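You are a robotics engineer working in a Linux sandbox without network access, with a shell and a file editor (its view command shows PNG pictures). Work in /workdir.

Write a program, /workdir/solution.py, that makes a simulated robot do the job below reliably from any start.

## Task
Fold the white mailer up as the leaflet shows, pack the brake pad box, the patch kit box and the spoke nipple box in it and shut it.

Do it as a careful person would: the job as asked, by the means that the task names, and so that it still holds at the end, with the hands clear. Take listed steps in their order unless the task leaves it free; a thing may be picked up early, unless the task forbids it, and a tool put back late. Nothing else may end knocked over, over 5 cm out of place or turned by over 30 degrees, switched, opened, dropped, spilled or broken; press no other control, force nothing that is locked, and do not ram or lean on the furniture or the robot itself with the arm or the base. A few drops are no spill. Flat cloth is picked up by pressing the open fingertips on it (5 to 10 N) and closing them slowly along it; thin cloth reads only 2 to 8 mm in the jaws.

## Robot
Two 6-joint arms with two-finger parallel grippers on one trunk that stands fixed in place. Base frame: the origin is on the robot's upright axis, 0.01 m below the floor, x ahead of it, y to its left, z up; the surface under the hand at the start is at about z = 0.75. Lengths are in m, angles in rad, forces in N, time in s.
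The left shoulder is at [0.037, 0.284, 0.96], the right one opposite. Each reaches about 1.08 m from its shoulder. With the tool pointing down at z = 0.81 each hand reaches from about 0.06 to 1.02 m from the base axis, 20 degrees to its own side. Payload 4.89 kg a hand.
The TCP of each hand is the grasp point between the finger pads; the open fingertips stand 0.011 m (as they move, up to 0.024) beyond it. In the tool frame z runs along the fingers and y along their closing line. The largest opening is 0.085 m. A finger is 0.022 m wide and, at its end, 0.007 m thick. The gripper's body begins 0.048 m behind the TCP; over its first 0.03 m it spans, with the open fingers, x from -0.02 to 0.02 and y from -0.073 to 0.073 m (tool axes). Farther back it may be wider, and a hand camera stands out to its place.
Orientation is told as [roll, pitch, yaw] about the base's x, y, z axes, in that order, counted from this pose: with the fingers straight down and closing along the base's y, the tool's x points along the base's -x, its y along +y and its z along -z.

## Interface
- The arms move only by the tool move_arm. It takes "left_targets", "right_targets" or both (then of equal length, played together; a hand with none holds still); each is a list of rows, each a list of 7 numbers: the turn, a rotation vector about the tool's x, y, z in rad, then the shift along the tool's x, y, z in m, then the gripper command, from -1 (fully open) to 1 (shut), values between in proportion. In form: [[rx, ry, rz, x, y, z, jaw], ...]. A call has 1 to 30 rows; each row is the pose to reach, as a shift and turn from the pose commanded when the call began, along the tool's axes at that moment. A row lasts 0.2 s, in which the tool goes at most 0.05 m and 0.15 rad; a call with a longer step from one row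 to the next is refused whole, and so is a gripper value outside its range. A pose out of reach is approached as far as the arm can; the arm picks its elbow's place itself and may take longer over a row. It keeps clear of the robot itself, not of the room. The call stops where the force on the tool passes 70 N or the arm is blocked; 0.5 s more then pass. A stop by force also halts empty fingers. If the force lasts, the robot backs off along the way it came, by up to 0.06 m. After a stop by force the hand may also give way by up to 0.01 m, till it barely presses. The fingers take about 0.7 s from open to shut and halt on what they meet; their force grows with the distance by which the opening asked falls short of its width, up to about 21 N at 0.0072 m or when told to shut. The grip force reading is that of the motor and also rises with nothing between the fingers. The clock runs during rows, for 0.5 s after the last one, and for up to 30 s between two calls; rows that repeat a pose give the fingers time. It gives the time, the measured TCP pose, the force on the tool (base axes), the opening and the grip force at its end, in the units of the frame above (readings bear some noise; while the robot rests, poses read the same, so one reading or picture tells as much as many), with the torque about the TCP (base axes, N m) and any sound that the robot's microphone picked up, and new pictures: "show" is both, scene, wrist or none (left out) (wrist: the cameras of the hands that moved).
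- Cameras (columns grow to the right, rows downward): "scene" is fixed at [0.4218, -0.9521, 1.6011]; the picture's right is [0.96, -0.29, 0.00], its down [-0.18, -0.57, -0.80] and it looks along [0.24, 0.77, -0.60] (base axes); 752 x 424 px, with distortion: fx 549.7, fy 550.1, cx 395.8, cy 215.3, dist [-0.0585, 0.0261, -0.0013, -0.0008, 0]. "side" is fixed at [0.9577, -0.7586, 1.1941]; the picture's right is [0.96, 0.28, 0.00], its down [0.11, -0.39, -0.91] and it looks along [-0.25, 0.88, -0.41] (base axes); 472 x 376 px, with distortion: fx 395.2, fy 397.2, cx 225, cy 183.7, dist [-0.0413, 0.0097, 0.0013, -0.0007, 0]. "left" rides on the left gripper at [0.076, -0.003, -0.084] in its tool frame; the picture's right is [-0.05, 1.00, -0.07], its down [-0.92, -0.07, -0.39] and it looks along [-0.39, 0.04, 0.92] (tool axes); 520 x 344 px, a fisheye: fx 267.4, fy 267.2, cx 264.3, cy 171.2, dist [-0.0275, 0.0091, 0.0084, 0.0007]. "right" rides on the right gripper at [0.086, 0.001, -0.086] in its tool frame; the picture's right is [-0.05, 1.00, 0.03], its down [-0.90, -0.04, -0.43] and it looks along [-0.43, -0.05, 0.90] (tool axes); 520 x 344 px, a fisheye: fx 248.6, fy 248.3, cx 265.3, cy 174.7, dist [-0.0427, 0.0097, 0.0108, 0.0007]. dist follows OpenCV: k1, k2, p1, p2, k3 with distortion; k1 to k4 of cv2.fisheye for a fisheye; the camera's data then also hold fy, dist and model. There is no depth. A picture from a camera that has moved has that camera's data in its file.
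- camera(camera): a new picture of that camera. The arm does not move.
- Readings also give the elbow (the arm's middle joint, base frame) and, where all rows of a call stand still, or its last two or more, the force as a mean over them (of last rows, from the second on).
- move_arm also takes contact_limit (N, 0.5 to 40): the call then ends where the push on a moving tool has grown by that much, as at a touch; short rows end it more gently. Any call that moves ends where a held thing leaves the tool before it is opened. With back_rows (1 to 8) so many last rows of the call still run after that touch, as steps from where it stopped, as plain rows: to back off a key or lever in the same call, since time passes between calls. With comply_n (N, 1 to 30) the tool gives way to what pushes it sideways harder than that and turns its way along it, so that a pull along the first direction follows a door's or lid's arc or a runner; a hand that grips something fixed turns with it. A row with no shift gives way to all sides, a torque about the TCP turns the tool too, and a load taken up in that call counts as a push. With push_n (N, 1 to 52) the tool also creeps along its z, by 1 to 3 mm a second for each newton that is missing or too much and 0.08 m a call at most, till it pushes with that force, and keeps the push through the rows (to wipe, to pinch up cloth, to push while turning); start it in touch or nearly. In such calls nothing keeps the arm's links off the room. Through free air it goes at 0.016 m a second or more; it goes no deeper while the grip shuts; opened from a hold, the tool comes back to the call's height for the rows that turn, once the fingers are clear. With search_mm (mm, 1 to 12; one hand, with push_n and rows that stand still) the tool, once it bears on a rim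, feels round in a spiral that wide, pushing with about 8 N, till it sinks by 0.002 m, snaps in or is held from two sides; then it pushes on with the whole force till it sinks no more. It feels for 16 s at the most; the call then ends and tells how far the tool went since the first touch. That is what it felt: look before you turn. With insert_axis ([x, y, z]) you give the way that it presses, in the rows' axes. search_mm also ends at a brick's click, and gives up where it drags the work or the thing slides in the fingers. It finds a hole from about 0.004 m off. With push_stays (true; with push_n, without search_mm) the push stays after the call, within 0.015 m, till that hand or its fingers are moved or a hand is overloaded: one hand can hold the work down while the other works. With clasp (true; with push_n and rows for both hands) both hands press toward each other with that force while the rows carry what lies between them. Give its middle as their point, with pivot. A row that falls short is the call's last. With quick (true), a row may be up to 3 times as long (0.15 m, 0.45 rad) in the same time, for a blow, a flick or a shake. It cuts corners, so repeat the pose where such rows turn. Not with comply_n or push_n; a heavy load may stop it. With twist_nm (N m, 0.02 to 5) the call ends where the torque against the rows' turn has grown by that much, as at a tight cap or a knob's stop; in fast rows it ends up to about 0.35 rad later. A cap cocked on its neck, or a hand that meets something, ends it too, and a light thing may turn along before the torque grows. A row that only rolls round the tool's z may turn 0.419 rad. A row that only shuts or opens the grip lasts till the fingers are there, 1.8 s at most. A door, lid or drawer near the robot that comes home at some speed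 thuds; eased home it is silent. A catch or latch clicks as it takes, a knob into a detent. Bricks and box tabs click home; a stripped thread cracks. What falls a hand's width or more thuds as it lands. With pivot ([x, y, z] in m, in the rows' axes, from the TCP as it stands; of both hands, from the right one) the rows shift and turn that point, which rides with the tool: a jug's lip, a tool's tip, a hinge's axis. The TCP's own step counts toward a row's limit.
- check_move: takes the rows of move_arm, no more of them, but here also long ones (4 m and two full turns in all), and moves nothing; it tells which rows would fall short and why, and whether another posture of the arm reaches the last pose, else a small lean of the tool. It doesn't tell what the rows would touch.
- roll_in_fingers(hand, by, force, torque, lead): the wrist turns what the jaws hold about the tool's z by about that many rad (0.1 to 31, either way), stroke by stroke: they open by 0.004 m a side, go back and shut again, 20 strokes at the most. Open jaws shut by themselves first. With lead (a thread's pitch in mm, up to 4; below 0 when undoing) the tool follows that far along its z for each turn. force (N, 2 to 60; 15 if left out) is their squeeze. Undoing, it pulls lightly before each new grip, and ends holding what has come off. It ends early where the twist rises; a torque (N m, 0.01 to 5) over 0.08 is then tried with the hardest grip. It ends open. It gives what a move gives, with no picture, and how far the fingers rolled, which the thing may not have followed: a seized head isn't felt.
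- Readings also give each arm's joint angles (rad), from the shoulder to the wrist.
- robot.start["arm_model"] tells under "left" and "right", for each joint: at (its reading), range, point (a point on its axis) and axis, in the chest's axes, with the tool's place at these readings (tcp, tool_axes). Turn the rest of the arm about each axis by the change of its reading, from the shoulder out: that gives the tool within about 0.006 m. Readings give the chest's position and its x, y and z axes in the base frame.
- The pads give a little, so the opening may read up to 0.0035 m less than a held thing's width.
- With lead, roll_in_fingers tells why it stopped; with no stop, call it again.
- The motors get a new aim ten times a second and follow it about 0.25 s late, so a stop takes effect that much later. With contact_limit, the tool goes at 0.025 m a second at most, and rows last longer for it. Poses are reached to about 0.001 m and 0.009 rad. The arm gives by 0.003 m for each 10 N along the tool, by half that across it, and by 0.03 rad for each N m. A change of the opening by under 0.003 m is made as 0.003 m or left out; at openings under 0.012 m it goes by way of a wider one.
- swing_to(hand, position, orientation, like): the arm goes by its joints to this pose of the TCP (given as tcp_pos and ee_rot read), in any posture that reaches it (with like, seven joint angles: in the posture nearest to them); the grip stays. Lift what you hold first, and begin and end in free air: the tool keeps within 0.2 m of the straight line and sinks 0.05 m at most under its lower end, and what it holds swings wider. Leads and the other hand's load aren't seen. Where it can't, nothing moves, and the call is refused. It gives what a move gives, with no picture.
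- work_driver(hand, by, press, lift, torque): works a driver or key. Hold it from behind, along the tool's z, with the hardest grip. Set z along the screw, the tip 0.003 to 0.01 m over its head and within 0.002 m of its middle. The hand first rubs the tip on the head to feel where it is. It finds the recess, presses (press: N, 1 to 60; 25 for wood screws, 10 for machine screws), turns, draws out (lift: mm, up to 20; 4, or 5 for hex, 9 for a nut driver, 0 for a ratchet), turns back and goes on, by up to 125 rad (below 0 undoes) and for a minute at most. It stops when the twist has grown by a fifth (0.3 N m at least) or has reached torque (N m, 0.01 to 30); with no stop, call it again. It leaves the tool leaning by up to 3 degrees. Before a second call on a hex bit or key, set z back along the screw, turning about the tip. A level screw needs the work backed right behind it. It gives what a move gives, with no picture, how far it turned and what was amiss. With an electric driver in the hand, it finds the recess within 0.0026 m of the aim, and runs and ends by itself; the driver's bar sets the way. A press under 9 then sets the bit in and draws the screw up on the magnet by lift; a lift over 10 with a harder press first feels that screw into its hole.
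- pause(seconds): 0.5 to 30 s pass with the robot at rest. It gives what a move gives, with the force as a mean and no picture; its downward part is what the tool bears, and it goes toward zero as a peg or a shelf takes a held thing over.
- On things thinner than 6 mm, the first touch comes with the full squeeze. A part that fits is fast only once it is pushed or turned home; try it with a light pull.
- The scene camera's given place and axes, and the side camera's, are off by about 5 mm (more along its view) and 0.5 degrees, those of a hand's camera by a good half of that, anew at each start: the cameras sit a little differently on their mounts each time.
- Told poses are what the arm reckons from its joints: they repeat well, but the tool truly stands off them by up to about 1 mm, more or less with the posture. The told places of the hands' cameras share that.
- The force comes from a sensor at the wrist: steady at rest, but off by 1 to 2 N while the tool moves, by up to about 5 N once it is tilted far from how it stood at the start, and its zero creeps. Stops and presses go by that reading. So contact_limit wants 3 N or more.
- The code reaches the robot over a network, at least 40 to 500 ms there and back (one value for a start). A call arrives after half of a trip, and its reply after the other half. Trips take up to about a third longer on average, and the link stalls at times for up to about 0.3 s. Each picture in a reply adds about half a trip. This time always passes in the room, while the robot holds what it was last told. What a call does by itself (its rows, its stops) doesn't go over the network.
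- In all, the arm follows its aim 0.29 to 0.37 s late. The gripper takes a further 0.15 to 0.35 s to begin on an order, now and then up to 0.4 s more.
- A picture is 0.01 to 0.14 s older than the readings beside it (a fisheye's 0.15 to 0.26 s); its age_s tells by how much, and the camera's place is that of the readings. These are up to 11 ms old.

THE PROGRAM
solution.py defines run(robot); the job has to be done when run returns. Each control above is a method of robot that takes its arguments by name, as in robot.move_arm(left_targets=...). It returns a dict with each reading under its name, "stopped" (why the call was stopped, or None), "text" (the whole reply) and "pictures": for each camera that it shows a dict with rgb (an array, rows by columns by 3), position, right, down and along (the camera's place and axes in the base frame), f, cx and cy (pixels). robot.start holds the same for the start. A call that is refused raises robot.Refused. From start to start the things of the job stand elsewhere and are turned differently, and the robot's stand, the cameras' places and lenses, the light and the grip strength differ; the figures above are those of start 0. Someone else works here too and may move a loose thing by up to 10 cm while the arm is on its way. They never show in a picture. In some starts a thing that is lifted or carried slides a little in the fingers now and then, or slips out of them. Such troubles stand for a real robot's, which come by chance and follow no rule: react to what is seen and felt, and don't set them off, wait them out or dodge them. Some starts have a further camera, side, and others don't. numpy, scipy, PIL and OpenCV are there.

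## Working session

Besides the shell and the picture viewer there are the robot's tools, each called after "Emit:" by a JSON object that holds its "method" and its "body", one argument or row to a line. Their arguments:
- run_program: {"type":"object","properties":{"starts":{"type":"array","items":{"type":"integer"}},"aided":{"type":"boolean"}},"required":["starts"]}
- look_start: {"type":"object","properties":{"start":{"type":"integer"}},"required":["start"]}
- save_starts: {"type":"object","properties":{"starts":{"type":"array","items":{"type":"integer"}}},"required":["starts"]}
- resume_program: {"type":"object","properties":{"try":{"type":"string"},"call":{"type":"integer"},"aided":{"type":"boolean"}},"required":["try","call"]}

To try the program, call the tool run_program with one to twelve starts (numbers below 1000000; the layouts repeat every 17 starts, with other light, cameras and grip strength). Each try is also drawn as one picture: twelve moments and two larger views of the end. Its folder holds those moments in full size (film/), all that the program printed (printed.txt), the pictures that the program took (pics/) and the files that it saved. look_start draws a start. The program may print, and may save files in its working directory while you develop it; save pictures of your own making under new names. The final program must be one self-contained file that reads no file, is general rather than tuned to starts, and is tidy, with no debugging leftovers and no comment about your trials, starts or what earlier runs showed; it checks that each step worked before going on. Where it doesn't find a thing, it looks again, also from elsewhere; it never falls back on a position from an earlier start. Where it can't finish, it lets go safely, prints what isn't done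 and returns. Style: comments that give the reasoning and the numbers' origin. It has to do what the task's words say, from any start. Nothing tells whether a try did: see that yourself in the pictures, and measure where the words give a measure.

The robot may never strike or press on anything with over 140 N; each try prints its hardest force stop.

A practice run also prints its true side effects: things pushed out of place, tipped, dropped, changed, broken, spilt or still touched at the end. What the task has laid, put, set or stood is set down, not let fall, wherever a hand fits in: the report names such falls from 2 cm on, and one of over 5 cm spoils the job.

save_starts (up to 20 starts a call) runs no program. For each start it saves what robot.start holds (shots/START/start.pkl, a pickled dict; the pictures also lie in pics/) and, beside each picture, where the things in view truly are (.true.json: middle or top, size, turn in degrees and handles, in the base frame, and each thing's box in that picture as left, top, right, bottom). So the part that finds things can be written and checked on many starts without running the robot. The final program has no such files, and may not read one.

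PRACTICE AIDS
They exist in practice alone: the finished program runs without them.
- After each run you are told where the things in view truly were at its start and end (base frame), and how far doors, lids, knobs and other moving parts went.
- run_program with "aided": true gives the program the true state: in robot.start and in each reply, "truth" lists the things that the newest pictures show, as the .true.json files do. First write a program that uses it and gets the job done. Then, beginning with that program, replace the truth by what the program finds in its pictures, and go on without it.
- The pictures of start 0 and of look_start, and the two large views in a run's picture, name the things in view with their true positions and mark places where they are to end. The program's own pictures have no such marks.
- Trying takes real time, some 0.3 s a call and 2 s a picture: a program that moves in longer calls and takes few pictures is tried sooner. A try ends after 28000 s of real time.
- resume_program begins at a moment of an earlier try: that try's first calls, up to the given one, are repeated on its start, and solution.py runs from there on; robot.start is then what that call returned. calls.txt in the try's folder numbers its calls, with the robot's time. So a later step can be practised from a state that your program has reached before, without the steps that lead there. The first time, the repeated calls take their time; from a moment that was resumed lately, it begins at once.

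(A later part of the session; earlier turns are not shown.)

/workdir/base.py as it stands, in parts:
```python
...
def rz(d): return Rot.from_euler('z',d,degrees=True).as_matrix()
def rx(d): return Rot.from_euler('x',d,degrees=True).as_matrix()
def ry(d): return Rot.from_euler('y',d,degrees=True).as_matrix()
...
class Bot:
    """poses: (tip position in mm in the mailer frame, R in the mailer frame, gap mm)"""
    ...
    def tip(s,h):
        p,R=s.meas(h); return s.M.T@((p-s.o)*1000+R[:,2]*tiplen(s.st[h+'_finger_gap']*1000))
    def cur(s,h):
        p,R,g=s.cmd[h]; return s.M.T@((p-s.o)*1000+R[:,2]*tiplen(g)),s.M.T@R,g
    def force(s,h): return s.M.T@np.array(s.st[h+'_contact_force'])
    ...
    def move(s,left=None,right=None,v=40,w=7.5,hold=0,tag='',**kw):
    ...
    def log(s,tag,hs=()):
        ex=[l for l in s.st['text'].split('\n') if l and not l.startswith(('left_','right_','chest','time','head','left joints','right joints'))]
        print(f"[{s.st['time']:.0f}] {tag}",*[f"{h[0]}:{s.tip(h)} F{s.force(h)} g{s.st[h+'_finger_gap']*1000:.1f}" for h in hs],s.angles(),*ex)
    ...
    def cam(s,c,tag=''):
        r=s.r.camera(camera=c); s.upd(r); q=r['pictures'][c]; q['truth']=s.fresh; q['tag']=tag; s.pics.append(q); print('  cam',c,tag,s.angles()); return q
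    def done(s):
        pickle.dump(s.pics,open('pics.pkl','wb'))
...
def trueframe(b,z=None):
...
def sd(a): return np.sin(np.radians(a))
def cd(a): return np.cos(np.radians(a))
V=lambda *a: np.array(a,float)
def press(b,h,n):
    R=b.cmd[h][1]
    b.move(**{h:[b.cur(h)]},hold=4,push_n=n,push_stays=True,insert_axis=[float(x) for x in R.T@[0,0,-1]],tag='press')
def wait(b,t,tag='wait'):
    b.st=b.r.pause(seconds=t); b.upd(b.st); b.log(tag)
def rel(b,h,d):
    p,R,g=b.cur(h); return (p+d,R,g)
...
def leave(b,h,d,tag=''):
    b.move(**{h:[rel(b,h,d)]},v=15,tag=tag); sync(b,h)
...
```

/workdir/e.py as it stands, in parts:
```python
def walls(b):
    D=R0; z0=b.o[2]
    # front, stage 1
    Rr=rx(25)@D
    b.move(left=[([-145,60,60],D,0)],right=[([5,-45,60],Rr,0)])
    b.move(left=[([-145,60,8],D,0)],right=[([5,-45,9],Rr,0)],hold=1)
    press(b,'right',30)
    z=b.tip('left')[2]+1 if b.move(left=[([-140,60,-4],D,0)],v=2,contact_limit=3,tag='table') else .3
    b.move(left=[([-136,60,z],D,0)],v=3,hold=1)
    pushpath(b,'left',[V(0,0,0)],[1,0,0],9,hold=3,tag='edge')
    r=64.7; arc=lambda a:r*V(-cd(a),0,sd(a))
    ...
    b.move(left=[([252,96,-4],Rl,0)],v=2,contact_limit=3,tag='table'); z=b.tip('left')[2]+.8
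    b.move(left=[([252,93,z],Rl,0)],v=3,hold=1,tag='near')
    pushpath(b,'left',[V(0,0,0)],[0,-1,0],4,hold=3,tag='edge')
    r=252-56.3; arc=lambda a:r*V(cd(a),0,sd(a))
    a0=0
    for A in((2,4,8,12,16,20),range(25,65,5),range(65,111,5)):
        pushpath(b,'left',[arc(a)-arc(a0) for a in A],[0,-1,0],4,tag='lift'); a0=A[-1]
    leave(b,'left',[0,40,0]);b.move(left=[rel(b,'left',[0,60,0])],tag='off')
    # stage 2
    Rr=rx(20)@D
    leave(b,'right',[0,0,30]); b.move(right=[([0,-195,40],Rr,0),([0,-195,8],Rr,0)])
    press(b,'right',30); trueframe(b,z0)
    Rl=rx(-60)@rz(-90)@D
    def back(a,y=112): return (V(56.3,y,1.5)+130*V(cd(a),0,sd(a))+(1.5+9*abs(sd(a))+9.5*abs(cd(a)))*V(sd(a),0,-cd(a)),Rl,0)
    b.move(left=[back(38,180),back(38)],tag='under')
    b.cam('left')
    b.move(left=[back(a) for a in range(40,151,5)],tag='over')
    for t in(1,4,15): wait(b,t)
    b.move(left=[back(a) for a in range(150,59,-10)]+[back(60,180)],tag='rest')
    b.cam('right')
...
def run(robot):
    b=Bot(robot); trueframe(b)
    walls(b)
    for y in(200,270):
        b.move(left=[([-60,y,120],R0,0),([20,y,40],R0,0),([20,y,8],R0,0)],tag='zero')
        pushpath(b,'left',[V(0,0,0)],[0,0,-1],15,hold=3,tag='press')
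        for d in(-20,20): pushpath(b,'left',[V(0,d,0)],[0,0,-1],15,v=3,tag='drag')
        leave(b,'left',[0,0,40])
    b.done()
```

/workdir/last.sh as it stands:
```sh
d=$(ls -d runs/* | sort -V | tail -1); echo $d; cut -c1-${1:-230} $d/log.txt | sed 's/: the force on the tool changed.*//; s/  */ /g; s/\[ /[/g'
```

Emit:
{"method": "run_program", "body": {
  "starts": [0],
  "aided": true
}}

```text
start 0: the program ran to its end; ended at 141 s after 53 calls; force stops 0; side effects: none; picture: runs/011_start0/film.png
truly, at the start (base frame, m): white mailer middle [0.609, 0.014, 0.751], turned -75.0 degrees; brake pad box middle [0.556, 0.347, 0.758], turned 41.0 degrees; white mailer inside top [0.613, 0.015, 0.753], turned -75.0 degrees; patch kit box middle [0.716, -0.285, 0.757], turned -100.0 degrees; spoke nipple box middle [0.855, -0.164, 0.758], turned -88.0 degrees; white mailer left wall top middle [0.568, 0.171, 0.751], turned to 0.0 degrees (shut 90.0, open 0.0); white mailer left inner wall middle [0.559, 0.205, 0.751], turned to 0.0 degrees (shut 90.0, open 0.0); white mailer left outer wall middle [0.577, 0.136, 0.751], turned to -0.0 degrees (shut 90.0, open 0.0); white mailer left back ear middle [0.665, 0.148, 0.751], turned to 0.0 degrees (shut 90.0, open 0.0); white mailer left front ear middle [0.495, 0.103, 0.751], turned to -0.0 degrees (shut 90.0, open 0.0); white mailer left lid wing middle [0.753, 0.162, 0.751], turned to 0.0 degrees (shut 90.0, open 0.0); white mailer back wall middle [0.695, 0.037, 0.751], turned to -0.0 degrees (shut 90.0, open 0.0); white mailer front wall middle [0.523, -0.008, 0.751], turned to -0.0 degrees (shut 90.0, open 0.0); white mailer right inner wall middle [0.659, -0.176, 0.751], turned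 to 0.0 degrees (shut 90.0, open 0.0); white mailer lid middle [0.78, 0.059, 0.751], turned to -0.0 degrees (shut 90.0, open 0.0); white mailer right wall top middle [0.65, -0.142, 0.751], turned to 0.0 degrees (shut 90.0, open 0.0)
truly, at the end (base frame, m): white mailer middle [0.615, 0.013, 0.751], turned -76.0 degrees; brake pad box middle [0.556, 0.347, 0.758], turned 41.0 degrees; white mailer inside top [0.618, 0.014, 0.753], turned -76.0 degrees; patch kit box middle [0.716, -0.285, 0.757], turned -100.0 degrees; spoke nipple box middle [0.855, -0.164, 0.758], turned -88.0 degrees; white mailer left inner wall middle [0.568, 0.204, 0.751], turned to 0.1 degrees (shut 90.0, open 0.0); white mailer left wall top middle [0.577, 0.17, 0.751], turned to -0.1 degrees (shut 90.0, open 0.0); white mailer right inner wall middle [0.661, -0.179, 0.751], turned to 0.2 degrees (shut 90.0, open 0.0); white mailer right wall top middle [0.653, -0.144, 0.751], turned to -0.2 degrees (shut 90.0, open 0.0); white mailer right outer wall middle [0.644, -0.11, 0.751], turned to 0.0 degrees (shut 90.0, open 0.0); white mailer left outer wall middle [0.585, 0.135, 0.751], turned to 0.0 degrees (shut 90.0, open 0.0); white mailer right front ear middle [0.556, -0.12, 0.751], turned to 0.0 degrees (shut 90.0, open 0.0); white mailer left back ear middle [0.673, 0.145, 0.751], turned to 0.0 degrees (shut 90.0, open 0.0); white mailer right back ear middle [0.727, -0.078, 0.751], turned to 0.0 degrees (shut 90.0, open 0.0); white mailer left front ear middle [0.502, 0.104, 0.751], turned to 0.0 degrees (shut 90.0, open 0.0); white mailer left lid wing middle [0.761, 0.157, 0.751], turned to 0.0 degrees (shut 90.0, open 0.0)
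truly, parts that move: white mailer left wall top turns from 90 (shut) to 0 (open) degrees: 0 at the start, -0.1 to 0 on the way, -0.1 at the end; white mailer left inner wall turns from 90 (shut) to 0 (open) degrees: 0 at the start, 0 to 0.1 on the way, 0.1 at the end; white mailer left outer wall turns from 90 (shut) to 0 (open) degrees: -0 at the start, -0 to -0 on the way, 0 at the end; white mailer left back ear turns from 90 (shut) to 0 (open) degrees: 0 at the start, 0 to 0 on the way, 0 at the end; white mailer left front ear turns from 90 (shut) to 0 (open) degrees: -0 at the start, -0 to -0 on the way, 0 at the end; white mailer left lid wing turns from 90 (shut) to 0 (open) degrees: 0 at the start, 0 to 0 on the way, 0 at the end; white mailer back wall turns from 90 (shut) to 0 (open) degrees: -0 at the start, -0 to -0 on the way, -0 at the end; white mailer front wall turns from 90 (shut) to 0 (open) degrees: -0 at the start, -0 to 13.3 on the way, 0 at the end
```

```bash
cd /workdir; sh last.sh
```

```text
runs/011_start0
frame [609.3 14.3 749.8] 14.66
[6] press r:[5.7 -44.6 2.4] F[-8.4 0. 28. ] g0.0 M[-0.4 -0.3 1.2] 15/0
[8] table l:[-141.3 60.8 -3.6] F[-0.6 0.2 0.5] g0.0 M[-0.4 -0.3 1.2] 15/0
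[10] edge l:[-129.5 61.1 0.4] F[-5.6 2. 0.5] g0.0 M[2.8 -0.1 1.2] 14/0
[12] lift l:[-125.6 61.7 15.4] F[-6.7 2.1 -2.8] g0.0 F=13 M[3.8 -0.3 1.2] 14/0
[14] lift l:[-109.9 60.5 29.5] F[-0.5 0.5 -0.6] g0.0 M[4.7 -0.6 1.2] 13/0
[15] lift l:[-90.7 60.8 35.9] F[-0.6 0.2 -0.4] g0.0 M[4.7 -0.6 1.2] 13/0
[17] lift l:[-70.1 60.7 36.6] F[-0.6 0.1 -0.3] g0.0 M[4.7 -0.6 1.2] 13/0
[18] lift l:[-49.1 60.7 31.2] F[-0.7 -0.1 0. ] g0.0 M[4.7 -0.6 1.2] 13/0
[20] lift l:[-30.2 60.5 17.2] F[-0.4 0.1 0.3] g0.0 M[4.7 -0.6 1.2] 13/0
[23] off l:[0.2 129.7 89.9] F[-0.3 -0.4 -0.6] g0.0 M[4.7 -0.6 1.2] 13/0
[29] press r:[-9.8 -35. 5.6] F[-7.9 -0.6 34.1] g0.0 M[1.6 -0.8 1.2] 13/0
frame [611.3 14.4 749.8] 13.34
[32] table l:[251.5 97.4 0.3] F[-0.9 1. 0.5] g0.0 M[-0.4 -0.3 1.2] 13/0 stopped in row 9 (left hand)
[33] near l:[251.4 94.2 0.8] F[-0.5 0.8 -0.8] g0.0 M[-0.4 -0.3 1.2] 13/0
[34] edge l:[251.6 91.3 0.9] F[-0.2 1.2 -0.9] g0.0 M[-0.4 -0.3 1.2] 13/0
[37] lift l:[240. 84.3 67.5] F[-0.4 0.9 -1.5] g0.0 M[0.8 0.4 1.2] 13/0
[41] lift l:[154.5 69.9 171. ] F[-0.2 0.7 -1. ] g0.0 M[0.8 0.4 1.2] 13/0
[46] lift l:[-11. 56.8 185.1] F[0.1 0.8 -1.1] g0.0 M[0.8 0.4 1.2] 13/0
[48] off l:[-10.5 156.8 185.4] F[-0.2 0.4 -0.8] g0.0 M[0.8 0.4 1.2] 13/0
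[53] press r:[0.4 -195. 2.3] F[-8.5 1.7 29.2] g0.0 M[0.6 -0.6 1.2] 13/0
frame [611.8 14.3 749.8] 13.36
[56] under l:[167.6 111.5 69.8] F[1.3 3.7 -0.7] g0.0 M[0.1 -0.3 1.2] 13/0
 cam left M[0.1 -0.3 1.2] 13/0
[61] over l:[-50. 112. 79.3] F[1.6 3.1 -0.6] g0.0 M[0.1 -0.3 1.2] 13/0
[63] wait M[0.1 -0.3 1.2] 13/0
[67] wait M[0.1 -0.3 1.2] 13/0
[83] wait M[0.1 -0.3 1.2] 13/0
[86] rest l:[133.4 179.5 106.4] F[1.3 2.7 -0.4] g0.0 M[0.1 -0.3 1.2] 13/0
 cam right M[0.1 -0.3 1.2] 13/0
frame [612.2 14.4 749.8] 13.41
 cam left M[-0.2 -0.3 1.2] 13/0
[96] over l:[-23.7 49.8 29.7] F[-0.1 0.1 0.2] g0.0 M[-0.2 -0.3 1.2] 13/0
[116] wait M[-0.2 -0.3 1.2] 13/0
[120] rest l:[-125.4 50.2 120.8] F[0.4 0.4 -0.7] g0.0 M[-0.2 -0.3 1.2] 13/0
[122] free r:[-1. -194.1 110.3] F[-0.7 -0. -0.7] g0.0 M[-0.2 -0.3 1.2] 13/0
 cam left M[-0.2 -0.3 1.2] 13/0
[125] zero l:[20. 199.7 8.2] F[0.4 0.4 -0.2] g0.0 M[-0.2 -0.3 1.2] 13/0
[126] press l:[20. 199.7 2.1] F[-3.4 2.5 17.3] g0.0 M[-0.2 -0.3 1.2] 13/0
[128] drag l:[21.8 180.6 2. ] F[-0.8 5.4 16.4] g0.0 M[2.4 -19.5 1.2] 14/0
[130] drag l:[21.6 197.1 2.3] F[-0.3 -4.9 14.2] g0.0 M[2. -4. 1.2] 14/0
[135] zero l:[19.6 270.6 8.5] F[0.4 0.4 -0.1] g0.0 M[2.4 -2. 1.2] 14/0
[136] press l:[19.5 270.5 -0.6] F[-4.4 1.9 21.1] g0.0 M[2.4 -2. 1.2] 14/0
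[138] drag l:[20.5 254.1 -0.6] F[-0.2 10.1 15.6] g0.0 M[2.4 -2. 1.2] 14/0
[140] drag l:[20.4 267.2 -0.8] F[0.1 -8.5 13.9] g0.0 M[2.4 -2. 1.2] 14/0
```

```bash
cd /workdir
cat >> base.py <<'E'
def preload(b,h,u,n,reach=25):
    u=np.array(u,float); f0=b.force(h)
    b.move(**{h:[rel(b,h,u*reach)]},v=2,contact_limit=4,tag='edge')
    for i in range(5):
        f=-(b.force(h)-f0)@u
        if f>n-1: break
        b.move(**{h:[rel(b,h,u*min(4,(n-f)/2.2))]},hold=2,tag='pre')
E
python3 - <<'E'
s=open('e.py').read()
a=s.index("    # front, stage 1"); c=s.index("    # stage 2")
s=s[:a]+'''    Rr=rx(30)@rz(90)@D; Rl=rz(10)@ry(2.5)@D
    u=V(-cd(19),-sd(19),0); off=Rl@[0,42.5,0]
    Rl=rz(10)@ry(2.5)@rz(-90)@D; off=Rl@[0,42.5,0]; e=V(216,103,0)-8*u-off
    b.move(right=[([-25,25,70],Rr,0),([-25,25,9],Rr,0)],left=[(e+[0,0,60],Rl,85),(e+[0,0,10],Rl,85)],hold=1)
    press(b,'right',25)
    b.move(left=[(e+[0,0,-3],Rl,85)],v=2,contact_limit=3,tag='table')
    b.move(left=[rel(b,'left',[0,0,.7])],hold=1,tag='near')
    preload(b,'left',u,7)
    r=163; arc=lambda a:r*V(cd(a),0,sd(a))
    p=b.cur('left')[0]
    for A in((2,4,8,12),range(15,35,5),range(35,65,5),range(65,101,5)):
        b.move(left=[(p+arc(a)-arc(0)+(1-cd(a))*V(3.5,0,0)-sd(a)*V(0,0,3),Rl,85) for a in A],v=9,tag='lift')
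    leave(b,'left',[0,0,25],tag='off')
    leave(b,'right',[0,0,25]); trueframe(b,z0)
    b.move(left=[([-145,60,190],D,0),([-142,30,8],D,0)],right=[([10,30,30],Rr,0),([10,30,9],Rr,0)],hold=1)
    press(b,'right',30)
    z=b.tip('left')[2]+.7 if b.move(left=[([-140,30,0],D,0)],v=2,contact_limit=3,tag='table') else .3
    b.move(left=[([-138,30,z],D,0)],v=3,hold=1)
    preload(b,'left',[1,0,0],12)
    r=64.7; arc=lambda a:r*V(-cd(a),0,sd(a))
    p=b.cur('left')[0]
    for A in((2,4,8,12),range(15,35,5),range(35,65,5),range(65,91,5)):
        b.move(left=[(p+arc(a)-arc(0)-(1-cd(a))*V(5.5,0,0)-sd(a)*V(0,0,4),D,0) for a in A],v=9,tag='lift')
    leave(b,'left',[0,0,25]); b.move(left=[([-60,220,110],D,0)],tag='off')
'''+s[c:]
s=s[:s.index("    for y in(200,270)")]+"    b.done()\n"
s=s.replace("leave(b,'right',[0,0,30]); b.move(right=[","leave(b,'right',[0,0,30]); b.move(right=[([0,-195,40],rx(30)@rz(90)@D,0),")
s=s.replace("press(b,'right',30); trueframe","press(b,'right',25); trueframe").replace("    Rr=rx(20)@D\n    leave","    Rr=rx(20)@rz(90)@D\n    leave").replace("([0,-195,40],Rr,0),([0,-195,8],Rr,0)","([0,-195,40],Rr,70),([0,-195,9],Rr,70)")
open('e.py','w').write(s)
E
cat base.py e.py > solution.py
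```

```text
(no output)
```

Emit:
{"method": "run_program", "body": {
  "starts": [0],
  "aided": true
}}

```text
start 0: the program ran to its end; ended at 129 s after 46 calls; force stops 0; side effects: none; picture: runs/012_start0/film.png
truly, at the start (base frame, m): white mailer middle [0.609, 0.014, 0.751], turned -75.0 degrees; brake pad box middle [0.556, 0.347, 0.758], turned 41.0 degrees; white mailer inside top [0.613, 0.015, 0.753], turned -75.0 degrees; patch kit box middle [0.716, -0.285, 0.757], turned -100.0 degrees; spoke nipple box middle [0.855, -0.164, 0.758], turned -88.0 degrees; white mailer left wall top middle [0.568, 0.171, 0.751], turned to 0.0 degrees (shut 90.0, open 0.0); white mailer left inner wall middle [0.559, 0.205, 0.751], turned to 0.0 degrees (shut 90.0, open 0.0); white mailer left outer wall middle [0.577, 0.136, 0.751], turned to -0.0 degrees (shut 90.0, open 0.0); white mailer left back ear middle [0.665, 0.148, 0.751], turned to 0.0 degrees (shut 90.0, open 0.0); white mailer left front ear middle [0.495, 0.103, 0.751], turned to -0.0 degrees (shut 90.0, open 0.0); white mailer left lid wing middle [0.753, 0.162, 0.751], turned to 0.0 degrees (shut 90.0, open 0.0); white mailer back wall middle [0.695, 0.037, 0.751], turned to -0.0 degrees (shut 90.0, open 0.0); white mailer front wall middle [0.523, -0.008, 0.751], turned to -0.0 degrees (shut 90.0, open 0.0); white mailer right inner wall middle [0.659, -0.176, 0.751], turned to 0.0 degrees (shut 90.0, open 0.0); white mailer lid middle [0.78, 0.059, 0.751], turned to -0.0 degrees (shut 90.0, open 0.0); white mailer right wall top middle [0.65, -0.142, 0.751], turned to 0.0 degrees (shut 90.0, open 0.0)
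truly, at the end (base frame, m): white mailer middle [0.623, 0.014, 0.751], turned -79.0 degrees; brake pad box middle [0.556, 0.347, 0.758], turned 41.0 degrees; white mailer inside top [0.627, 0.014, 0.753], turned -79.0 degrees; patch kit box middle [0.716, -0.285, 0.757], turned -100.0 degrees; spoke nipple box middle [0.855, -0.164, 0.758], turned -88.0 degrees; white mailer right inner wall middle [0.661, -0.18, 0.751], turned to 0.1 degrees (shut 90.0, open 0.0); white mailer right wall top middle [0.655, -0.145, 0.751], turned to -0.1 degrees (shut 90.0, open 0.0); white mailer right outer wall middle [0.648, -0.11, 0.751], turned to 0.0 degrees (shut 90.0, open 0.0); white mailer right front ear middle [0.586, -0.111, 0.782], turned to -0.9 degrees (shut 90.0, open 0.0); white mailer right back ear middle [0.728, -0.083, 0.765], turned to 0.0 degrees (shut 90.0, open 0.0); white mailer front wall middle [0.564, 0.002, 0.783], turned to 83.4 degrees (shut 90.0, open 0.0); white mailer left front ear middle [0.542, 0.115, 0.782], turned to -0.9 degrees (shut 90.0, open 0.0); white mailer right lid wing middle [0.805, -0.059, 0.805], turned to 0.0 degrees (shut 90.0, open 0.0); white mailer left outer wall middle [0.599, 0.137, 0.751], turned to 0.0 degrees (shut 90.0, open 0.0); white mailer back wall middle [0.707, 0.03, 0.766], turned to 27.1 degrees (shut 90.0, open 0.0); white mailer left wall top middle [0.592, 0.172, 0.751], turned to 0.0 degrees (shut 90.0, open 0.0)
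truly, parts that move: white mailer left wall top turns from 90 (shut) to 0 (open) degrees: 0 at the start, 0 to 0 on the way, 0 at the end; white mailer left inner wall turns from 90 (shut) to 0 (open) degrees: 0 at the start, 0 to 0 on the way, -0 at the end; white mailer left outer wall turns from 90 (shut) to 0 (open) degrees: -0 at the start, -0 to 0.1 on the way, 0 at the end; white mailer left back ear turns from 90 (shut) to 0 (open) degrees: 0 at the start, 0 to 0 on the way, 0 at the end; white mailer left front ear turns from 90 (shut) to 0 (open) degrees: -0 at the start, -7.6 to -0 on the way, -0.9 at the end; white mailer left lid wing turns from 90 (shut) to 0 (open) degrees: 0 at the start, 0 to 4.1 on the way, 2.6 at the end; white mailer back wall turns from 90 (shut) to 0 (open) degrees: -0 at the start, -0 to 92.8 on the way, 27.1 at the end; white mailer front wall turns from 90 (shut) to 0 (open) degrees: -0 at the start, -0 to 140.1 on the way, 83.4 at the end
```

```bash
cd /workdir; sh last.sh
```

```text
runs/012_start0
frame [609.3 14.3 749.8] 14.66
[6] press r:[-24.6 24.8 7.4] F[-7.5 0.4 25. ] g0.0 M[0.9 0.5 1.2] 15/0
[8] table l:[181. 98.8 2.3] F[0. 0. 0.3] g85.0 M[0.9 0.5 1.2] 15/0 stopped in row 7 (left hand)
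[9] near l:[181. 98.8 2.4] F[-0.2 0.1 0.3] g85.0 M[0.9 0.5 1.2] 15/0
[10] edge l:[177. 97.8 2.3] F[2. 0.5 0.2] g85.0 M[0.9 0.5 1.2] 15/0 stopped in row 5 (left hand)
[12] pre l:[176.7 97.6 3.3] F[6. -0. 0.2] g85.0 M[0.9 0.5 1.2] 15/0
[13] pre l:[176.6 97.5 3.2] F[7.1 1.9 0.1] g85.0 M[0.9 0.5 1.2] 15/0
[15] lift l:[172.3 97.4 36. ] F[5.7 0.8 -0.2] g85.0 B=8 Lid=7 lW=3 M[0.9 0.5 1.2] 15/0
[17] lift l:[154.2 97.4 82.6] F[3.8 2.5 -0.4] g85.0 B=22 Lid=12 lW=4 M[0.9 0.5 1.2] 15/0
[20] lift l:[96. 97. 142.4] F[2.9 3.4 1.7] g85.0 B=52 Lid=12 lW=4 M[0.9 0.5 1.2] 15/0
[24] lift l:[-11.5 96.3 162.4] F[1.3 1.3 2.7] g85.0 B=93 Lid=10 lW=4 M[0.9 0.5 1.2] 15/0
[25] off l:[-12.1 95.9 186.2] F[-0.3 0.4 -0.7] g85.0 B=34 M[0.9 0.5 1.2] 15/0
frame [609.7 14.5 749.8] 14.65
[32] press r:[10.7 29.6 7.2] F[-7.6 -1.2 30.2] g0.0 B=34 lW=1 M[0.4 0.4 1.2] 15/0
[33] table l:[-139.5 29.8 0. ] F[-0.1 0.3 0. ] g0.0 B=34 lW=1 M[0.4 0.4 1.2] 15/0
[36] edge l:[-130.9 30.2 0.7] F[-0.4 0.3 -0.5] g0.0 B=34 lW=1 M[2.3 -0.1 1.2] 15/0 stopped in row 6 (left hand)
[38] pre l:[-130.2 30.2 0.2] F[-6.1 -0.3 1.7] g0.0 B=34 lW=1 M[2.3 -0.1 1.2] 15/0
[39] pre l:[-128.1 30.5 0.5] F[-8.8 0.5 1. ] g0.0 B=34 lW=1 M[4.5 0.4 1.2] 14/0
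[40] pre l:[-126.9 30.4 0.1] F[-11. 0.8 1.6] g0.0 B=34 lW=1 M[5.5 0.1 1.2] 14/0
[41] pre l:[-126.2 30.3 0.4] F[-13.1 0.2 2.2] g0.0 B=34 lW=1 M[6.4 -0.1 1.2] 14/0
[43] lift l:[-124.9 30.6 11.7] F[-11.1 -0.1 -1.3] g0.0 F=10 B=34 lW=1 M[6.4 -0.1 1.2] 14/0
[44] lift l:[-118.6 30.4 30. ] F[-13.3 1.2 1.4] g0.0 F=27 B=34 lW=1 M[6.4 -0.1 1.2] 14/0
[46] lift l:[-95. 30.2 55.6] F[-9.8 2.4 8.8] g0.0 F=59 B=34 lW=1 M[6.4 -0.1 1.2] 14/0
[48] lift l:[-62.5 30.1 65.3] F[-3.3 2.6 11.2] g0.0 F=89 B=34 lW=1 M[6.4 -0.1 1.2] 14/0
[50] off l:[-60. 219.6 111.2] F[-0.1 -0.2 -0.3] g0.0 F=43 B=34 M[6.4 -0.1 1.2] 14/0
[56] press r:[1.3 -194.7 5.8] F[-3.4 5.2 25.7] g74.5 M[2.3 -0.1 1.2] 14/0
frame [611.9 15. 749.8] 14.25
[61] under l:[168.5 113.3 70. ] F[1.3 3.4 -0.6] g0.0 B=26 Lid=-1 lW=3 M[3. -4.9 1.2] 13/0
 cam left B=26 Lid=-1 lW=3 M[3. -4.9 1.2] 13/0
[67] over l:[-48.6 112.4 78.9] F[1.4 3.1 -0.1] g0.0 F=42 M[3. -4.9 1.2] 13/0
[69] wait F=42 M[3. -4.9 1.2] 13/0
[73] wait F=42 M[3. -4.9 1.2] 13/0
[89] wait F=42 M[3. -4.9 1.2] 13/0
[93] rest l:[134.1 179.4 107.5] F[1.3 3.3 -0.8] g0.0 lW=3 M[3. -4.9 1.2] 13/0
 cam right lW=3 M[3. -4.9 1.2] 13/0
frame [616.3 11. 749.8] 12.78
 cam left F=42 M[-0.3 0.1 1.2] 13/0
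[104] over l:[-22.4 49.7 34. ] F[-5. 0.6 10.2] g0.0 F=138 B=27 lfE=-2 rfE=-2 M[8.9 0. 1.2] 11/0
[124] wait F=140 B=27 lfE=-8 rfE=-8 M[8.9 0. 1.2] 11/0
[127] rest l:[-124.9 49.6 120.6] F[0.4 0.3 -0.7] g0.0 F=84 B=27 lfE=-1 rfE=-1 M[8.9 0. 1.2] 11/0
[128] free r:[-0.1 -189.4 34.2] F[-0.2 0.2 -0.8] g68.6 F=83 B=27 lfE=-1 rfE=-1 M[7.2 1.4 1.2] 11/0 stopped in row 3 (right hand): the held thing left the tool; the commanded pose is now the measured one
 cam left F=83 B=27 lfE=-1 rfE=-1 M[7.2 1.4 1.2] 11/0
```

```bash
cd /workdir
python3 - <<'E'
s=open('e.py').read()
s=s.replace("""    leave(b,'left',[0,0,25],tag='off')
""","""    b.move(left=[(p+arc(a)-arc(0)+(1-cd(a))*V(3.5,0,0)-sd(a)*V(0,0,3),Rl,85) for a in range(95,49,-5)],tag='back')
    leave(b,'left',[12,0,15],tag='off')
""")
a=s.index("    # stage 2")
s=s[:a]+'''    Rr=rx(20)@rz(90)@D
    leave(b,'right',[0,0,30]); b.move(right=[([0,-195,40],Rr,0),([0,-195,9],Rr,0)])
    press(b,'right',30); b.cam('left'); trueframe(b,z0)
    Rl=rz(-90)@D
    def back(a,r=148): return (V(56.3,110,1.5)+r*V(cd(a),0,sd(a))+1.5*V(sd(a),0,-cd(a))+V(-42.5+12*max(0,cd(a)),0,0),Rl,85)
    p=back(42)[0]
    b.move(left=[(p+[12,0,90],Rl,85),(p+[12,0,0],Rl,85)],tag='under')
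    b.cam('left')
    for A in(range(45,91,5),range(95,121,5),(125,130,135),(140,),(145,)):
        b.move(left=[back(a) for a in A],tag='over')
    for t in(5,15,30): wait(b,t)
    b.move(left=[back(a) for a in range(140,69,-5)],tag='rest')
    b.move(left=[rel(b,'left',[0,0,40]),rel(b,'left',[-100,30,40])],tag='rest')
    def front(a,r=52): return (V(-56.3,0,1.5)+r*V(-cd(a),0,sd(a))+1.5*V(-sd(a),0,-cd(a))+[-11-12.7*max(0,cd(a)),0,0],D,0)
    b.move(left=[([-125,0,90],D,0),([-125,0,33],D,0)])
    b.cam('left');trueframe(b,z0)
    for A in(range(45,91,5),range(95,121,5),(125,130,135),(140,),(145,)):
        b.move(left=[front(a) for a in A],tag='over')
    for t in(20,): wait(b,t)
    b.move(left=[front(a) for a in range(140,59,-10)]+[([-125,0,120],D,0)],tag='rest')
    b.move(left=[([-30,0,90],D,0),([-30,0,52],D,0)],tag='in')
    def fin(a,r=52): return (V(-56.3,0,1.5)+r*V(-cd(a),0,sd(a))+1.5*V(sd(a),0,cd(a))+[11,0,0],D,0)
    for a in(78,70,60,45):
        b.move(left=[fin(90),fin(a)],v=8,hold=2,tag='open'); b.move(left=[fin(100)],v=8,tag='rel')
    b.move(left=[([-30,0,90],D,0),([-125,0,90],D,0),front(45)])
    for a in(90,105,120,135):
        b.move(left=[front(x) for x in range(45,a+1,15)],hold=2,tag='close'); b.move(left=[front(x) for x in range(a,44,-15)],tag='rel')
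def run(robot):
    b=Bot(robot); trueframe(b)
    walls(b)
    b.done()
'''
open('e.py','w').write(s)
E
cat base.py e.py > solution.py
```

```text
(no output)
```

Emit:
{"method": "run_program", "body": {
  "starts": [0,4],
  "aided": true
}}

```text
start 0: the program ran to its end; ended at 196 s after 72 calls; force stops 0; side effects: mailer right inner is still touched; picture: runs/013_start0/film.png
truly, at the start (base frame, m): white mailer middle [0.609, 0.014, 0.751], turned -75.0 degrees; brake pad box middle [0.556, 0.347, 0.758], turned 41.0 degrees; white mailer inside top [0.613, 0.015, 0.753], turned -75.0 degrees; patch kit box middle [0.716, -0.285, 0.757], turned -100.0 degrees; spoke nipple box middle [0.855, -0.164, 0.758], turned -88.0 degrees; white mailer left wall top middle [0.568, 0.171, 0.751], turned to 0.0 degrees (shut 90.0, open 0.0); white mailer left inner wall middle [0.559, 0.205, 0.751], turned to 0.0 degrees (shut 90.0, open 0.0); white mailer left outer wall middle [0.577, 0.136, 0.751], turned to -0.0 degrees (shut 90.0, open 0.0); white mailer left back ear middle [0.665, 0.148, 0.751], turned to 0.0 degrees (shut 90.0, open 0.0); white mailer left front ear middle [0.495, 0.103, 0.751], turned to -0.0 degrees (shut 90.0, open 0.0); white mailer left lid wing middle [0.753, 0.162, 0.751], turned to 0.0 degrees (shut 90.0, open 0.0); white mailer back wall middle [0.695, 0.037, 0.751], turned to -0.0 degrees (shut 90.0, open 0.0); white mailer front wall middle [0.523, -0.008, 0.751], turned to -0.0 degrees (shut 90.0, open 0.0); white mailer right inner wall middle [0.659, -0.176, 0.751], turned to 0.0 degrees (shut 90.0, open 0.0); white mailer lid middle [0.78, 0.059, 0.751], turned to -0.0 degrees (shut 90.0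, open 0.0); white mailer right wall top middle [0.65, -0.142, 0.751], turned to 0.0 degrees (shut 90.0, open 0.0)
truly, at the end (base frame, m): white mailer middle [0.611, 0.013, 0.751], turned -75.0 degrees; brake pad box middle [0.556, 0.347, 0.758], turned 41.0 degrees; white mailer inside top [0.615, 0.014, 0.753], turned -75.0 degrees; patch kit box middle [0.716, -0.285, 0.757], turned -100.0 degrees; spoke nipple box middle [0.855, -0.164, 0.758], turned -88.0 degrees; white mailer right inner wall middle [0.661, -0.177, 0.751], turned to 0.2 degrees (shut 90.0, open 0.0); white mailer right wall top middle [0.652, -0.143, 0.751], turned to -0.2 degrees (shut 90.0, open 0.0); white mailer front wall middle [0.533, -0.007, 0.773], turned to 42.1 degrees (shut 90.0, open 0.0); white mailer right outer wall middle [0.643, -0.109, 0.751], turned to -0.0 degrees (shut 90.0, open 0.0); white mailer right back ear middle [0.702, -0.082, 0.782], turned to -1.2 degrees (shut 90.0, open 0.0); white mailer right front ear middle [0.563, -0.118, 0.772], turned to 0.0 degrees (shut 90.0, open 0.0); white mailer left front ear middle [0.505, 0.104, 0.772], turned to 0.0 degrees (shut 90.0, open 0.0); white mailer right lid wing middle [0.715, -0.069, 0.869], turned to 0.0 degrees (shut 90.0, open 0.0); white mailer back wall middle [0.672, 0.029, 0.783], turned to 78.4 degrees (shut 90.0, open 0.0); white mailer left outer wall middle [0.579, 0.135, 0.751], turned to 0.0 degrees (shut 90.0, open 0.0); white mailer lid middle [0.688, 0.033, 0.869], turned to 1.3 degrees (shut 90.0, open 0.0)
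truly, parts that move: white mailer left wall top turns from 90 (shut) to 0 (open) degrees: 0 at the start, 0 to 0 on the way, 0 at the end; white mailer left inner wall turns from 90 (shut) to 0 (open) degrees: 0 at the start, 0 to 0 on the way, -0 at the end; white mailer left outer wall turns from 90 (shut) to 0 (open) degrees: -0 at the start, -0 to 0.2 on the way, 0 at the end; white mailer left back ear turns from 90 (shut) to 0 (open) degrees: 0 at the start, -1.2 to 0 on the way, -1.2 at the end; white mailer left front ear turns from 90 (shut) to 0 (open) degrees: -0 at the start, -0 to -0 on the way, 0 at the end; white mailer left lid wing turns from 90 (shut) to 0 (open) degrees: 0 at the start, 0 to 5.1 on the way, 1.5 at the end; white mailer back wall turns from 90 (shut) to 0 (open) degrees: -0 at the start, -0 to 93.1 on the way, 78.4 at the end; white mailer front wall turns from 90 (shut) to 0 (open) degrees: -0 at the start, -0 to 88.4 on the way, 42.1 at the end

start 4: the program ran to its end; ended at 204 s after 74 calls; force stops 0; side effects: mailer right inner is still touched; picture: runs/013_start4/film.png
truly, at the start (base frame, m): white mailer middle [0.434, -0.068, 0.742], turned -108.0 degrees; brake pad box middle [0.454, 0.364, 0.748], turned -168.0 degrees; white mailer inside top [0.438, -0.069, 0.743], turned -108.0 degrees; patch kit box middle [0.438, -0.323, 0.748], turned -99.0 degrees; spoke nipple box middle [0.579, -0.305, 0.749], turned -84.0 degrees; white mailer left back ear middle [0.553, 0.014, 0.742], turned to 0.0 degrees (shut 90.0, open 0.0); white mailer left inner wall middle [0.496, 0.119, 0.742], turned to 0.0 degrees (shut 90.0, open 0.0); white mailer left wall top middle [0.485, 0.086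, 0.742], turned to 0.0 degrees (shut 90.0, open 0.0); white mailer left lid wing middle [0.635, -0.023, 0.742], turned to 0.0 degrees (shut 90.0, open 0.0); white mailer left outer wall middle [0.474, 0.052, 0.742], turned to -0.0 degrees (shut 90.0, open 0.0); white mailer right lid wing middle [0.568, -0.224, 0.742], turned to 0.0 degrees (shut 90.0, open 0.0); orange t-shirt middle [0.682, -0.563, 0.77], its own corners (two of the hem, then the upper outer ends) [[0.605, -0.542, 0.742], [0.671, -0.592, 0.745], [0.67, -0.649, 0.741], [0.628, -0.474, 0.741]], the middle of its top edge [0.781, -0.589, 0.749], 18% lying open; white mailer right back ear middle [0.481, -0.204, 0.742], turned to 0.0 degrees (shut 90.0, open 0.0); white mailer left front ear middle [0.387, 0.069, 0.742], turned to -0.0 degrees (shut 90.0, open 0.0); white mailer back wall middle [0.518, -0.096, 0.742], turned to -0.0 degrees (shut 90.0, open 0.0); white mailer lid middle [0.601, -0.123, 0.742], turned to -0.0 degrees (shut 90.0, open 0.0)
truly, at the end (base frame, m): white mailer middle [0.436, -0.068, 0.742], turned -109.0 degrees; brake pad box middle [0.454, 0.364, 0.748], turned -168.0 degrees; white mailer inside top [0.44, -0.07, 0.743], turned -109.0 degrees; patch kit box middle [0.438, -0.323, 0.748], turned -99.0 degrees; spoke nipple box middle [0.579, -0.305, 0.749], turned -84.0 degrees; white mailer right inner wall middle [0.372, -0.255, 0.742], turned to 0.2 degrees (shut 90.0, open 0.0); white mailer right wall top middle [0.384, -0.221, 0.742], turned to -0.2 degrees (shut 90.0, open 0.0); white mailer front wall middle [0.38, -0.049, 0.774], turned to 84.2 degrees (shut 90.0, open 0.0); white mailer right outer wall middle [0.395, -0.188, 0.742], turned to 0.0 degrees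 (shut 90.0, open 0.0); white mailer right front ear middle [0.342, -0.158, 0.773], turned to -0.9 degrees (shut 90.0, open 0.0); white mailer right back ear middle [0.482, -0.206, 0.742], turned to 0.0 degrees (shut 90.0, open 0.0); white mailer left front ear middle [0.417, 0.06, 0.773], turned to -0.9 degrees (shut 90.0, open 0.0); white mailer left outer wall middle [0.478, 0.051, 0.742], turned to 0.0 degrees (shut 90.0, open 0.0); white mailer right lid wing middle [0.569, -0.226, 0.742], turned to 0.0 degrees (shut 90.0, open 0.0); white mailer left wall top middle [0.489, 0.085, 0.742], turned to 0.0 degrees (shut 90.0, open 0.0); white mailer back wall middle [0.521, -0.098, 0.742], turned to -0.0 degrees (shut 90.0, open 0.0)
truly, parts that move: white mailer left back ear turns from 90 (shut) to 0 (open) degrees: 0 at the start, 0 to 0 on the way, 0 at the end; white mailer left inner wall turns from 90 (shut) to 0 (open) degrees: 0 at the start, 0 to 0 on the way, -0 at the end; white mailer left wall top turns from 90 (shut) to 0 (open) degrees: 0 at the start, 0 to 0 on the way, 0 at the end; white mailer left lid wing turns from 90 (shut) to 0 (open) degrees: 0 at the start, 0 to 0 on the way, 0 at the end; white mailer left outer wall turns from 90 (shut) to 0 (open) degrees: -0 at the start, -0 to -0 on the way, 0 at the end; white mailer right lid wing turns from 90 (shut) to 0 (open) degrees: 0 at the start, 0 to 0 on the way, 0 at the end; white mailer right back ear turns from 90 (shut) to 0 (open) degrees: 0 at the start, 0 to 0 on the way, 0 at the end; white mailer left front ear turns from 90 (shut) to 0 (open) degrees: -0 at the start, -12.7 to -0 on the way, -0.9 at the end
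```

```bash
cd /workdir; cat > last.sh <<'E'
d=$(ls -d runs/* | sort -V | tail -${1:-1} | head -1); echo $d; cut -c1-230 $d/log.txt | sed 's/: the force on the tool changed.*//; s/  */ /g; s/\[ /[/g'
E
sh last.sh 2 | tail -n +12| grep -v "pre \|edge\|press\|frame" | sed 's/l:\[[^]]*\]//'; sh last.sh 1 | grep -v "pre \|edge\|press\|frame" | sed 's/l:\[[^]]*\]//; s/M\[.*//'
```

```text
[25] back  F[-0.5 0.3 0. ] g85.0 B=49 Lid=2 lW=2 M[0.9 0.5 1.2] 15/0
[26] off  F[-0.3 0.3 -0.5] g85.0 B=38 Lid=1 lW=1 M[0.9 0.5 1.2] 15/0
[35] table  F[-0.1 -0.1 0.5] g0.0 B=38 Lid=1 lW=1 M[0.6 0.4 1.2] 15/0
[46] lift  F[-10.5 -0.1 -1.9] g0.0 F=10 B=38 lW=1 M[6.4 -1.1 1.2] 14/0
[47] lift  F[-11.9 0.8 0.8] g0.0 F=28 B=38 lW=1 M[6.4 -1.1 1.2] 14/0
[49] lift  F[-8.8 2. 6.5] g0.0 F=58 B=38 lW=1 M[6.4 -1.1 1.2] 14/0
[51] lift  F[-3.6 1.8 10.3] g0.0 F=88 B=38 lW=1 M[6.4 -1.1 1.2] 14/0
[54] off  F[0.1 -0.1 -0.4] g0.0 F=42 B=38 M[6.4 -1.1 1.2] 14/0
 cam left M[2.5 -0.1 1.2] 14/0
[63] under  F[-0.2 0.1 0.4] g85.0 B=38 lW=1 M[0.4 0.3 1.2] 14/0
 cam left B=38 lW=1 M[0.4 0.3 1.2] 14/0
[66] over  F[1.2 0.5 -0.2] g85.0 Lid=5 lW=1 M[-5.2 -1.4 1.2] 16/0
[68] over  F[1.1 0.3 0.6] g85.0 Lid=6 lW=2 M[-5.2 -1.4 1.2] 16/0
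[69] over  F[1.2 -0.9 0.4] g85.0 Lid=6 lW=2 M[-5.2 -1.4 1.2] 16/0
[70] over  F[1.4 0.2 -0.2] g85.0 Lid=6 lW=2 M[-5.2 -1.4 1.2] 16/0
[71] over  F[2.5 -0.4 1.1] g85.0 F=42 Lid=10 lW=5 rbE=-1 M[-5.2 -1.4 1.2] 16/0
[76] wait F=42 Lid=10 lW=5 rbE=-3 M[-5.2 -1.4 1.2] 16/0
[92] wait F=42 Lid=9 lW=5 rbE=-3 M[-5.2 -1.4 1.2] 16/0
[122] wait F=42 Lid=9 lW=5 rbE=-3 M[-5.2 -1.4 1.2] 16/0
[126] rest  F[0.1 0.2 -0.2] g85.0 B=79 Lid=1 lW=2 lbE=-1 rbE=-1 M[-5.2 -1.4 1.2] 16/0
[128] rest  F[0.3 -0.1 -0.2] g85.0 Lid=1 lW=2 lbE=-1 rbE=-1 M[-5.2 -1.4 1.2] 16/0
 cam left F=42 B=79 rbE=-1 M[-5.2 -1.4 1.2] 16/0
[134] over  F[-0.3 0.5 -0.4] g0.0 F=42 B=79 Lid=1 rbE=-1 M[1.2 0.3 1.2] 15/0
[136] over  F[0.4 -0.1 0. ] g0.0 F=42 B=79 Lid=1 rbE=-1 M[1.2 0.3 1.2] 15/0
[137] over  F[0.1 0.1 -0.1] g0.0 F=42 B=79 Lid=1 lbE=-1 rbE=-1 M[1.2 0.3 1.2] 15/0
[138] over  F[0.2 0.3 -0.1] g0.0 F=42 B=79 Lid=1 lbE=-1 rbE=-1 M[1.2 0.3 1.2] 15/0
[138] over  F[-0.3 -0. -0.1] g0.0 F=42 B=79 Lid=1 lbE=-1 rbE=-1 M[1.2 0.3 1.2] 15/0
[159] wait F=42 B=79 Lid=1 lbE=-1 rbE=-1 M[1.2 0.3 1.2] 15/0
[162] rest  F[0.2 -0.3 -0.7] g0.0 F=42 B=79 Lid=1 rbE=-1 M[1.2 0.3 1.2] 15/0
[163] in  F[0.2 -0.2 0. ] g0.0 F=42 B=79 Lid=1 rbE=-1 M[1.2 0.3 1.2] 15/0
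[165] open  F[0.6 0.2 -0.5] g0.0 F=42 B=79 Lid=1 rbE=-1 M[1.2 0.3 1.2] 15/0
[166] rel  F[-0.1 0.1 -0.3] g0.0 F=42 B=79 Lid=1 rbE=-1 M[1.2 0.3 1.2] 15/0
[168] open  F[0.6 -0.2 -0.6] g0.0 F=42 B=79 Lid=1 rbE=-1 M[1.2 0.3 1.2] 15/0
[170] rel  F[-0.3 0.3 -0.6] g0.0 F=42 B=79 Lid=1 rbE=-1 M[1.2 0.3 1.2] 15/0
[172] open  F[0.3 0.3 -0.2] g0.0 F=42 B=79 Lid=1 rbE=-1 M[1.2 0.3 1.2] 15/0
[174] rel  F[-0.6 0.3 -0.5] g0.0 F=42 B=79 Lid=1 rbE=-1 M[1.2 0.3 1.2] 15/0
[176] open  F[0.5 0.5 -0.4] g0.0 F=42 B=79 Lid=1 rbE=-1 M[1.2 0.3 1.2] 15/0
[178] rel  F[-0.5 0. -0.5] g0.0 F=42 B=79 Lid=1 rbE=-1 M[1.2 0.3 1.2] 15/0
[182] close  F[-0.5 0.2 -0.7] g0.0 F=42 B=78 Lid=1 rbE=-1 M[4.1 -0.5 1.2] 15/0
[183] rel  F[0.6 0.2 -0.3] g0.0 F=42 B=78 Lid=1 rbE=-1 M[4.1 -0.5 1.2] 15/0
[186] close  F[-0.5 0.2 -0.2] g0.0 F=42 B=78 Lid=1 rbE=-1 M[4.1 -0.5 1.2] 15/0
[187] rel  F[0.3 0.3 -0.4] g0.0 F=42 B=78 Lid=1 rbE=-1 M[4.1 -0.5 1.2] 15/0
[189] close  F[-0.2 0.4 -0.1] g0.0 F=42 B=78 Lid=1 rbE=-1 M[4.1 -0.5 1.2] 15/0
[191] rel  F[0.3 0.6 -0.2] g0.0 F=42 B=78 Lid=1 rbE=-1 M[4.1 -0.5 1.2] 15/0
[194] close  F[-0.2 0.2 -0.3] g0.0 F=42 B=78 Lid=1 rbE=-1 M[4.1 -0.5 1.2] 15/0
[196] rel  F[0.5 0.4 0. ] g0.0 F=42 B=78 Lid=1 rbE=-1 M[4.1 -0.5 1.2] 15/0
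runs/013_start4
[8] table  F[0.4 -0.5 0.2] g85.1 
[9] near  F[0.3 -0.4 0.4] g85.1 
[19] lift  F[0.5 -0.5 -0.2] g85.1 
[21] lift  F[-0.1 -0.3 -0.6] g85.1 
[24] lift  F[1. -0.5 -0.1] g85.1 
[28] lift  F[0. -0.1 -0.2] g85.1 
[31] back  F[0. -0.4 0.3] g85.1 
[32] off  F[0.2 -0. -0.6] g85.1 
[41] table  F[0.1 -0.4 0.3] g0.0 
[49] lift  F[-9.8 -0.5 -1.8] g0.0 F=10 
[51] lift  F[-14.1 2.1 2.1] g0.0 F=28 
[53] lift  F[-10.8 2.2 10.3] g0.0 F=58 
[54] lift  F[-3.4 1.2 12.3] g0.0 F=89 
[57] off  F[0.6 -0.9 0. ] g0.0 F=43 
 cam left F=43 
[67] under  F[-0.3 -0.2 -0.2] g84.8 
 cam left 
[71] over  F[0.6 -0.4 -0.1] g84.8 F=43 
[73] over  F[0.7 -0.4 -0.2] g84.8 F=43 
[74] over  F[0.4 -0.1 0.3] g84.8 F=43 
[75] over  F[0.4 -0.4 0.2] g84.8 F=43 
[76] over  F[0.8 -0.5 0.4] g84.8 F=43 
[82] wait F=43 
[97] wait F=43 
[128] wait F=43 
[132] rest  F[-0.2 -0.3 -0.1] g84.8 
[133] rest  F[0. -0.1 -0.1] g84.8 F=43 
 cam left F=43 
[140] over  F[-3.3 -0.5 1.6] g0.0 F=89 
[142] over  F[-2.8 0.7 1.6] g0.0 F=120 
[143] over  F[-2.6 0.4 2.2] g0.0 F=135 
[144] over  F[-5.4 -1. 4.1] g0.0 F=138 lfE=-3 rfE=-3 
[145] over  F[-8.3 -0.4 7.1] g0.0 F=141 lfE=-8 rfE=-8 
[165] wait F=142 lfE=-13 rfE=-13 
[168] rest  F[0.4 -0.4 -0.7] g0.0 F=85 lfE=-1 rfE=-1 
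[170] in  F[0.1 -0.1 0.2] g0.0 F=85 lfE=-1 rfE=-1 
[172] open  F[0.8 -0.7 -0.5] g0.0 F=77 lfE=-1 rfE=-1 
[173] rel  F[-0.1 -0.7 -0.3] g0.0 F=77 lfE=-1 rfE=-1 
[175] open  F[1. 0. -0.3] g0.0 F=70 lfE=-1 rfE=-1 
[177] rel  F[-0.3 -0.4 -0.7] g0.0 F=70 lfE=-1 rfE=-1 
[179] open  F[1.1 -0.7 -0.1] g0.0 F=60 lfE=-1 rfE=-1 
[181] rel  F[-0.2 -0.5 -0.6] g0.0 F=68 lfE=-1 rfE=-1 
[183] open  F[1. -0.2 0.4] g0.0 F=45 lfE=-1 rfE=-1 
[185] rel  F[0.2 -0.3 -0.3] g0.0 F=67 lfE=-1 rfE=-1 
[189] close  F[-0.6 -0.4 -0.7] g0.0 F=90 lfE=-1 rfE=-1 
[191] rel  F[0.4 -0.4 0.3] g0.0 F=84 lfE=-1 rfE=-1 
[193] close  F[-0.7 -0.9 -0.2] g0.0 F=105 lfE=-1 rfE=-1 
[195] rel  F[0.8 -0.8 -0.3] g0.0 F=84 lfE=-1 rfE=-1 
[197] close  F[-1.7 -0.5 0.2] g0.0 F=120 lfE=-1 rfE=-1 
[199] rel  F[0.9 -0.5 -0.2] g0.0 F=84 lfE=-1 rfE=-1 
[201] close  F[-1.7 -1. 1.2] g0.0 F=135 lfE=-1 rfE=-1 
[203] rel  F[0.7 -0.3 -0.2] g0.0 F=84 lfE=-1 rfE=-1 
```

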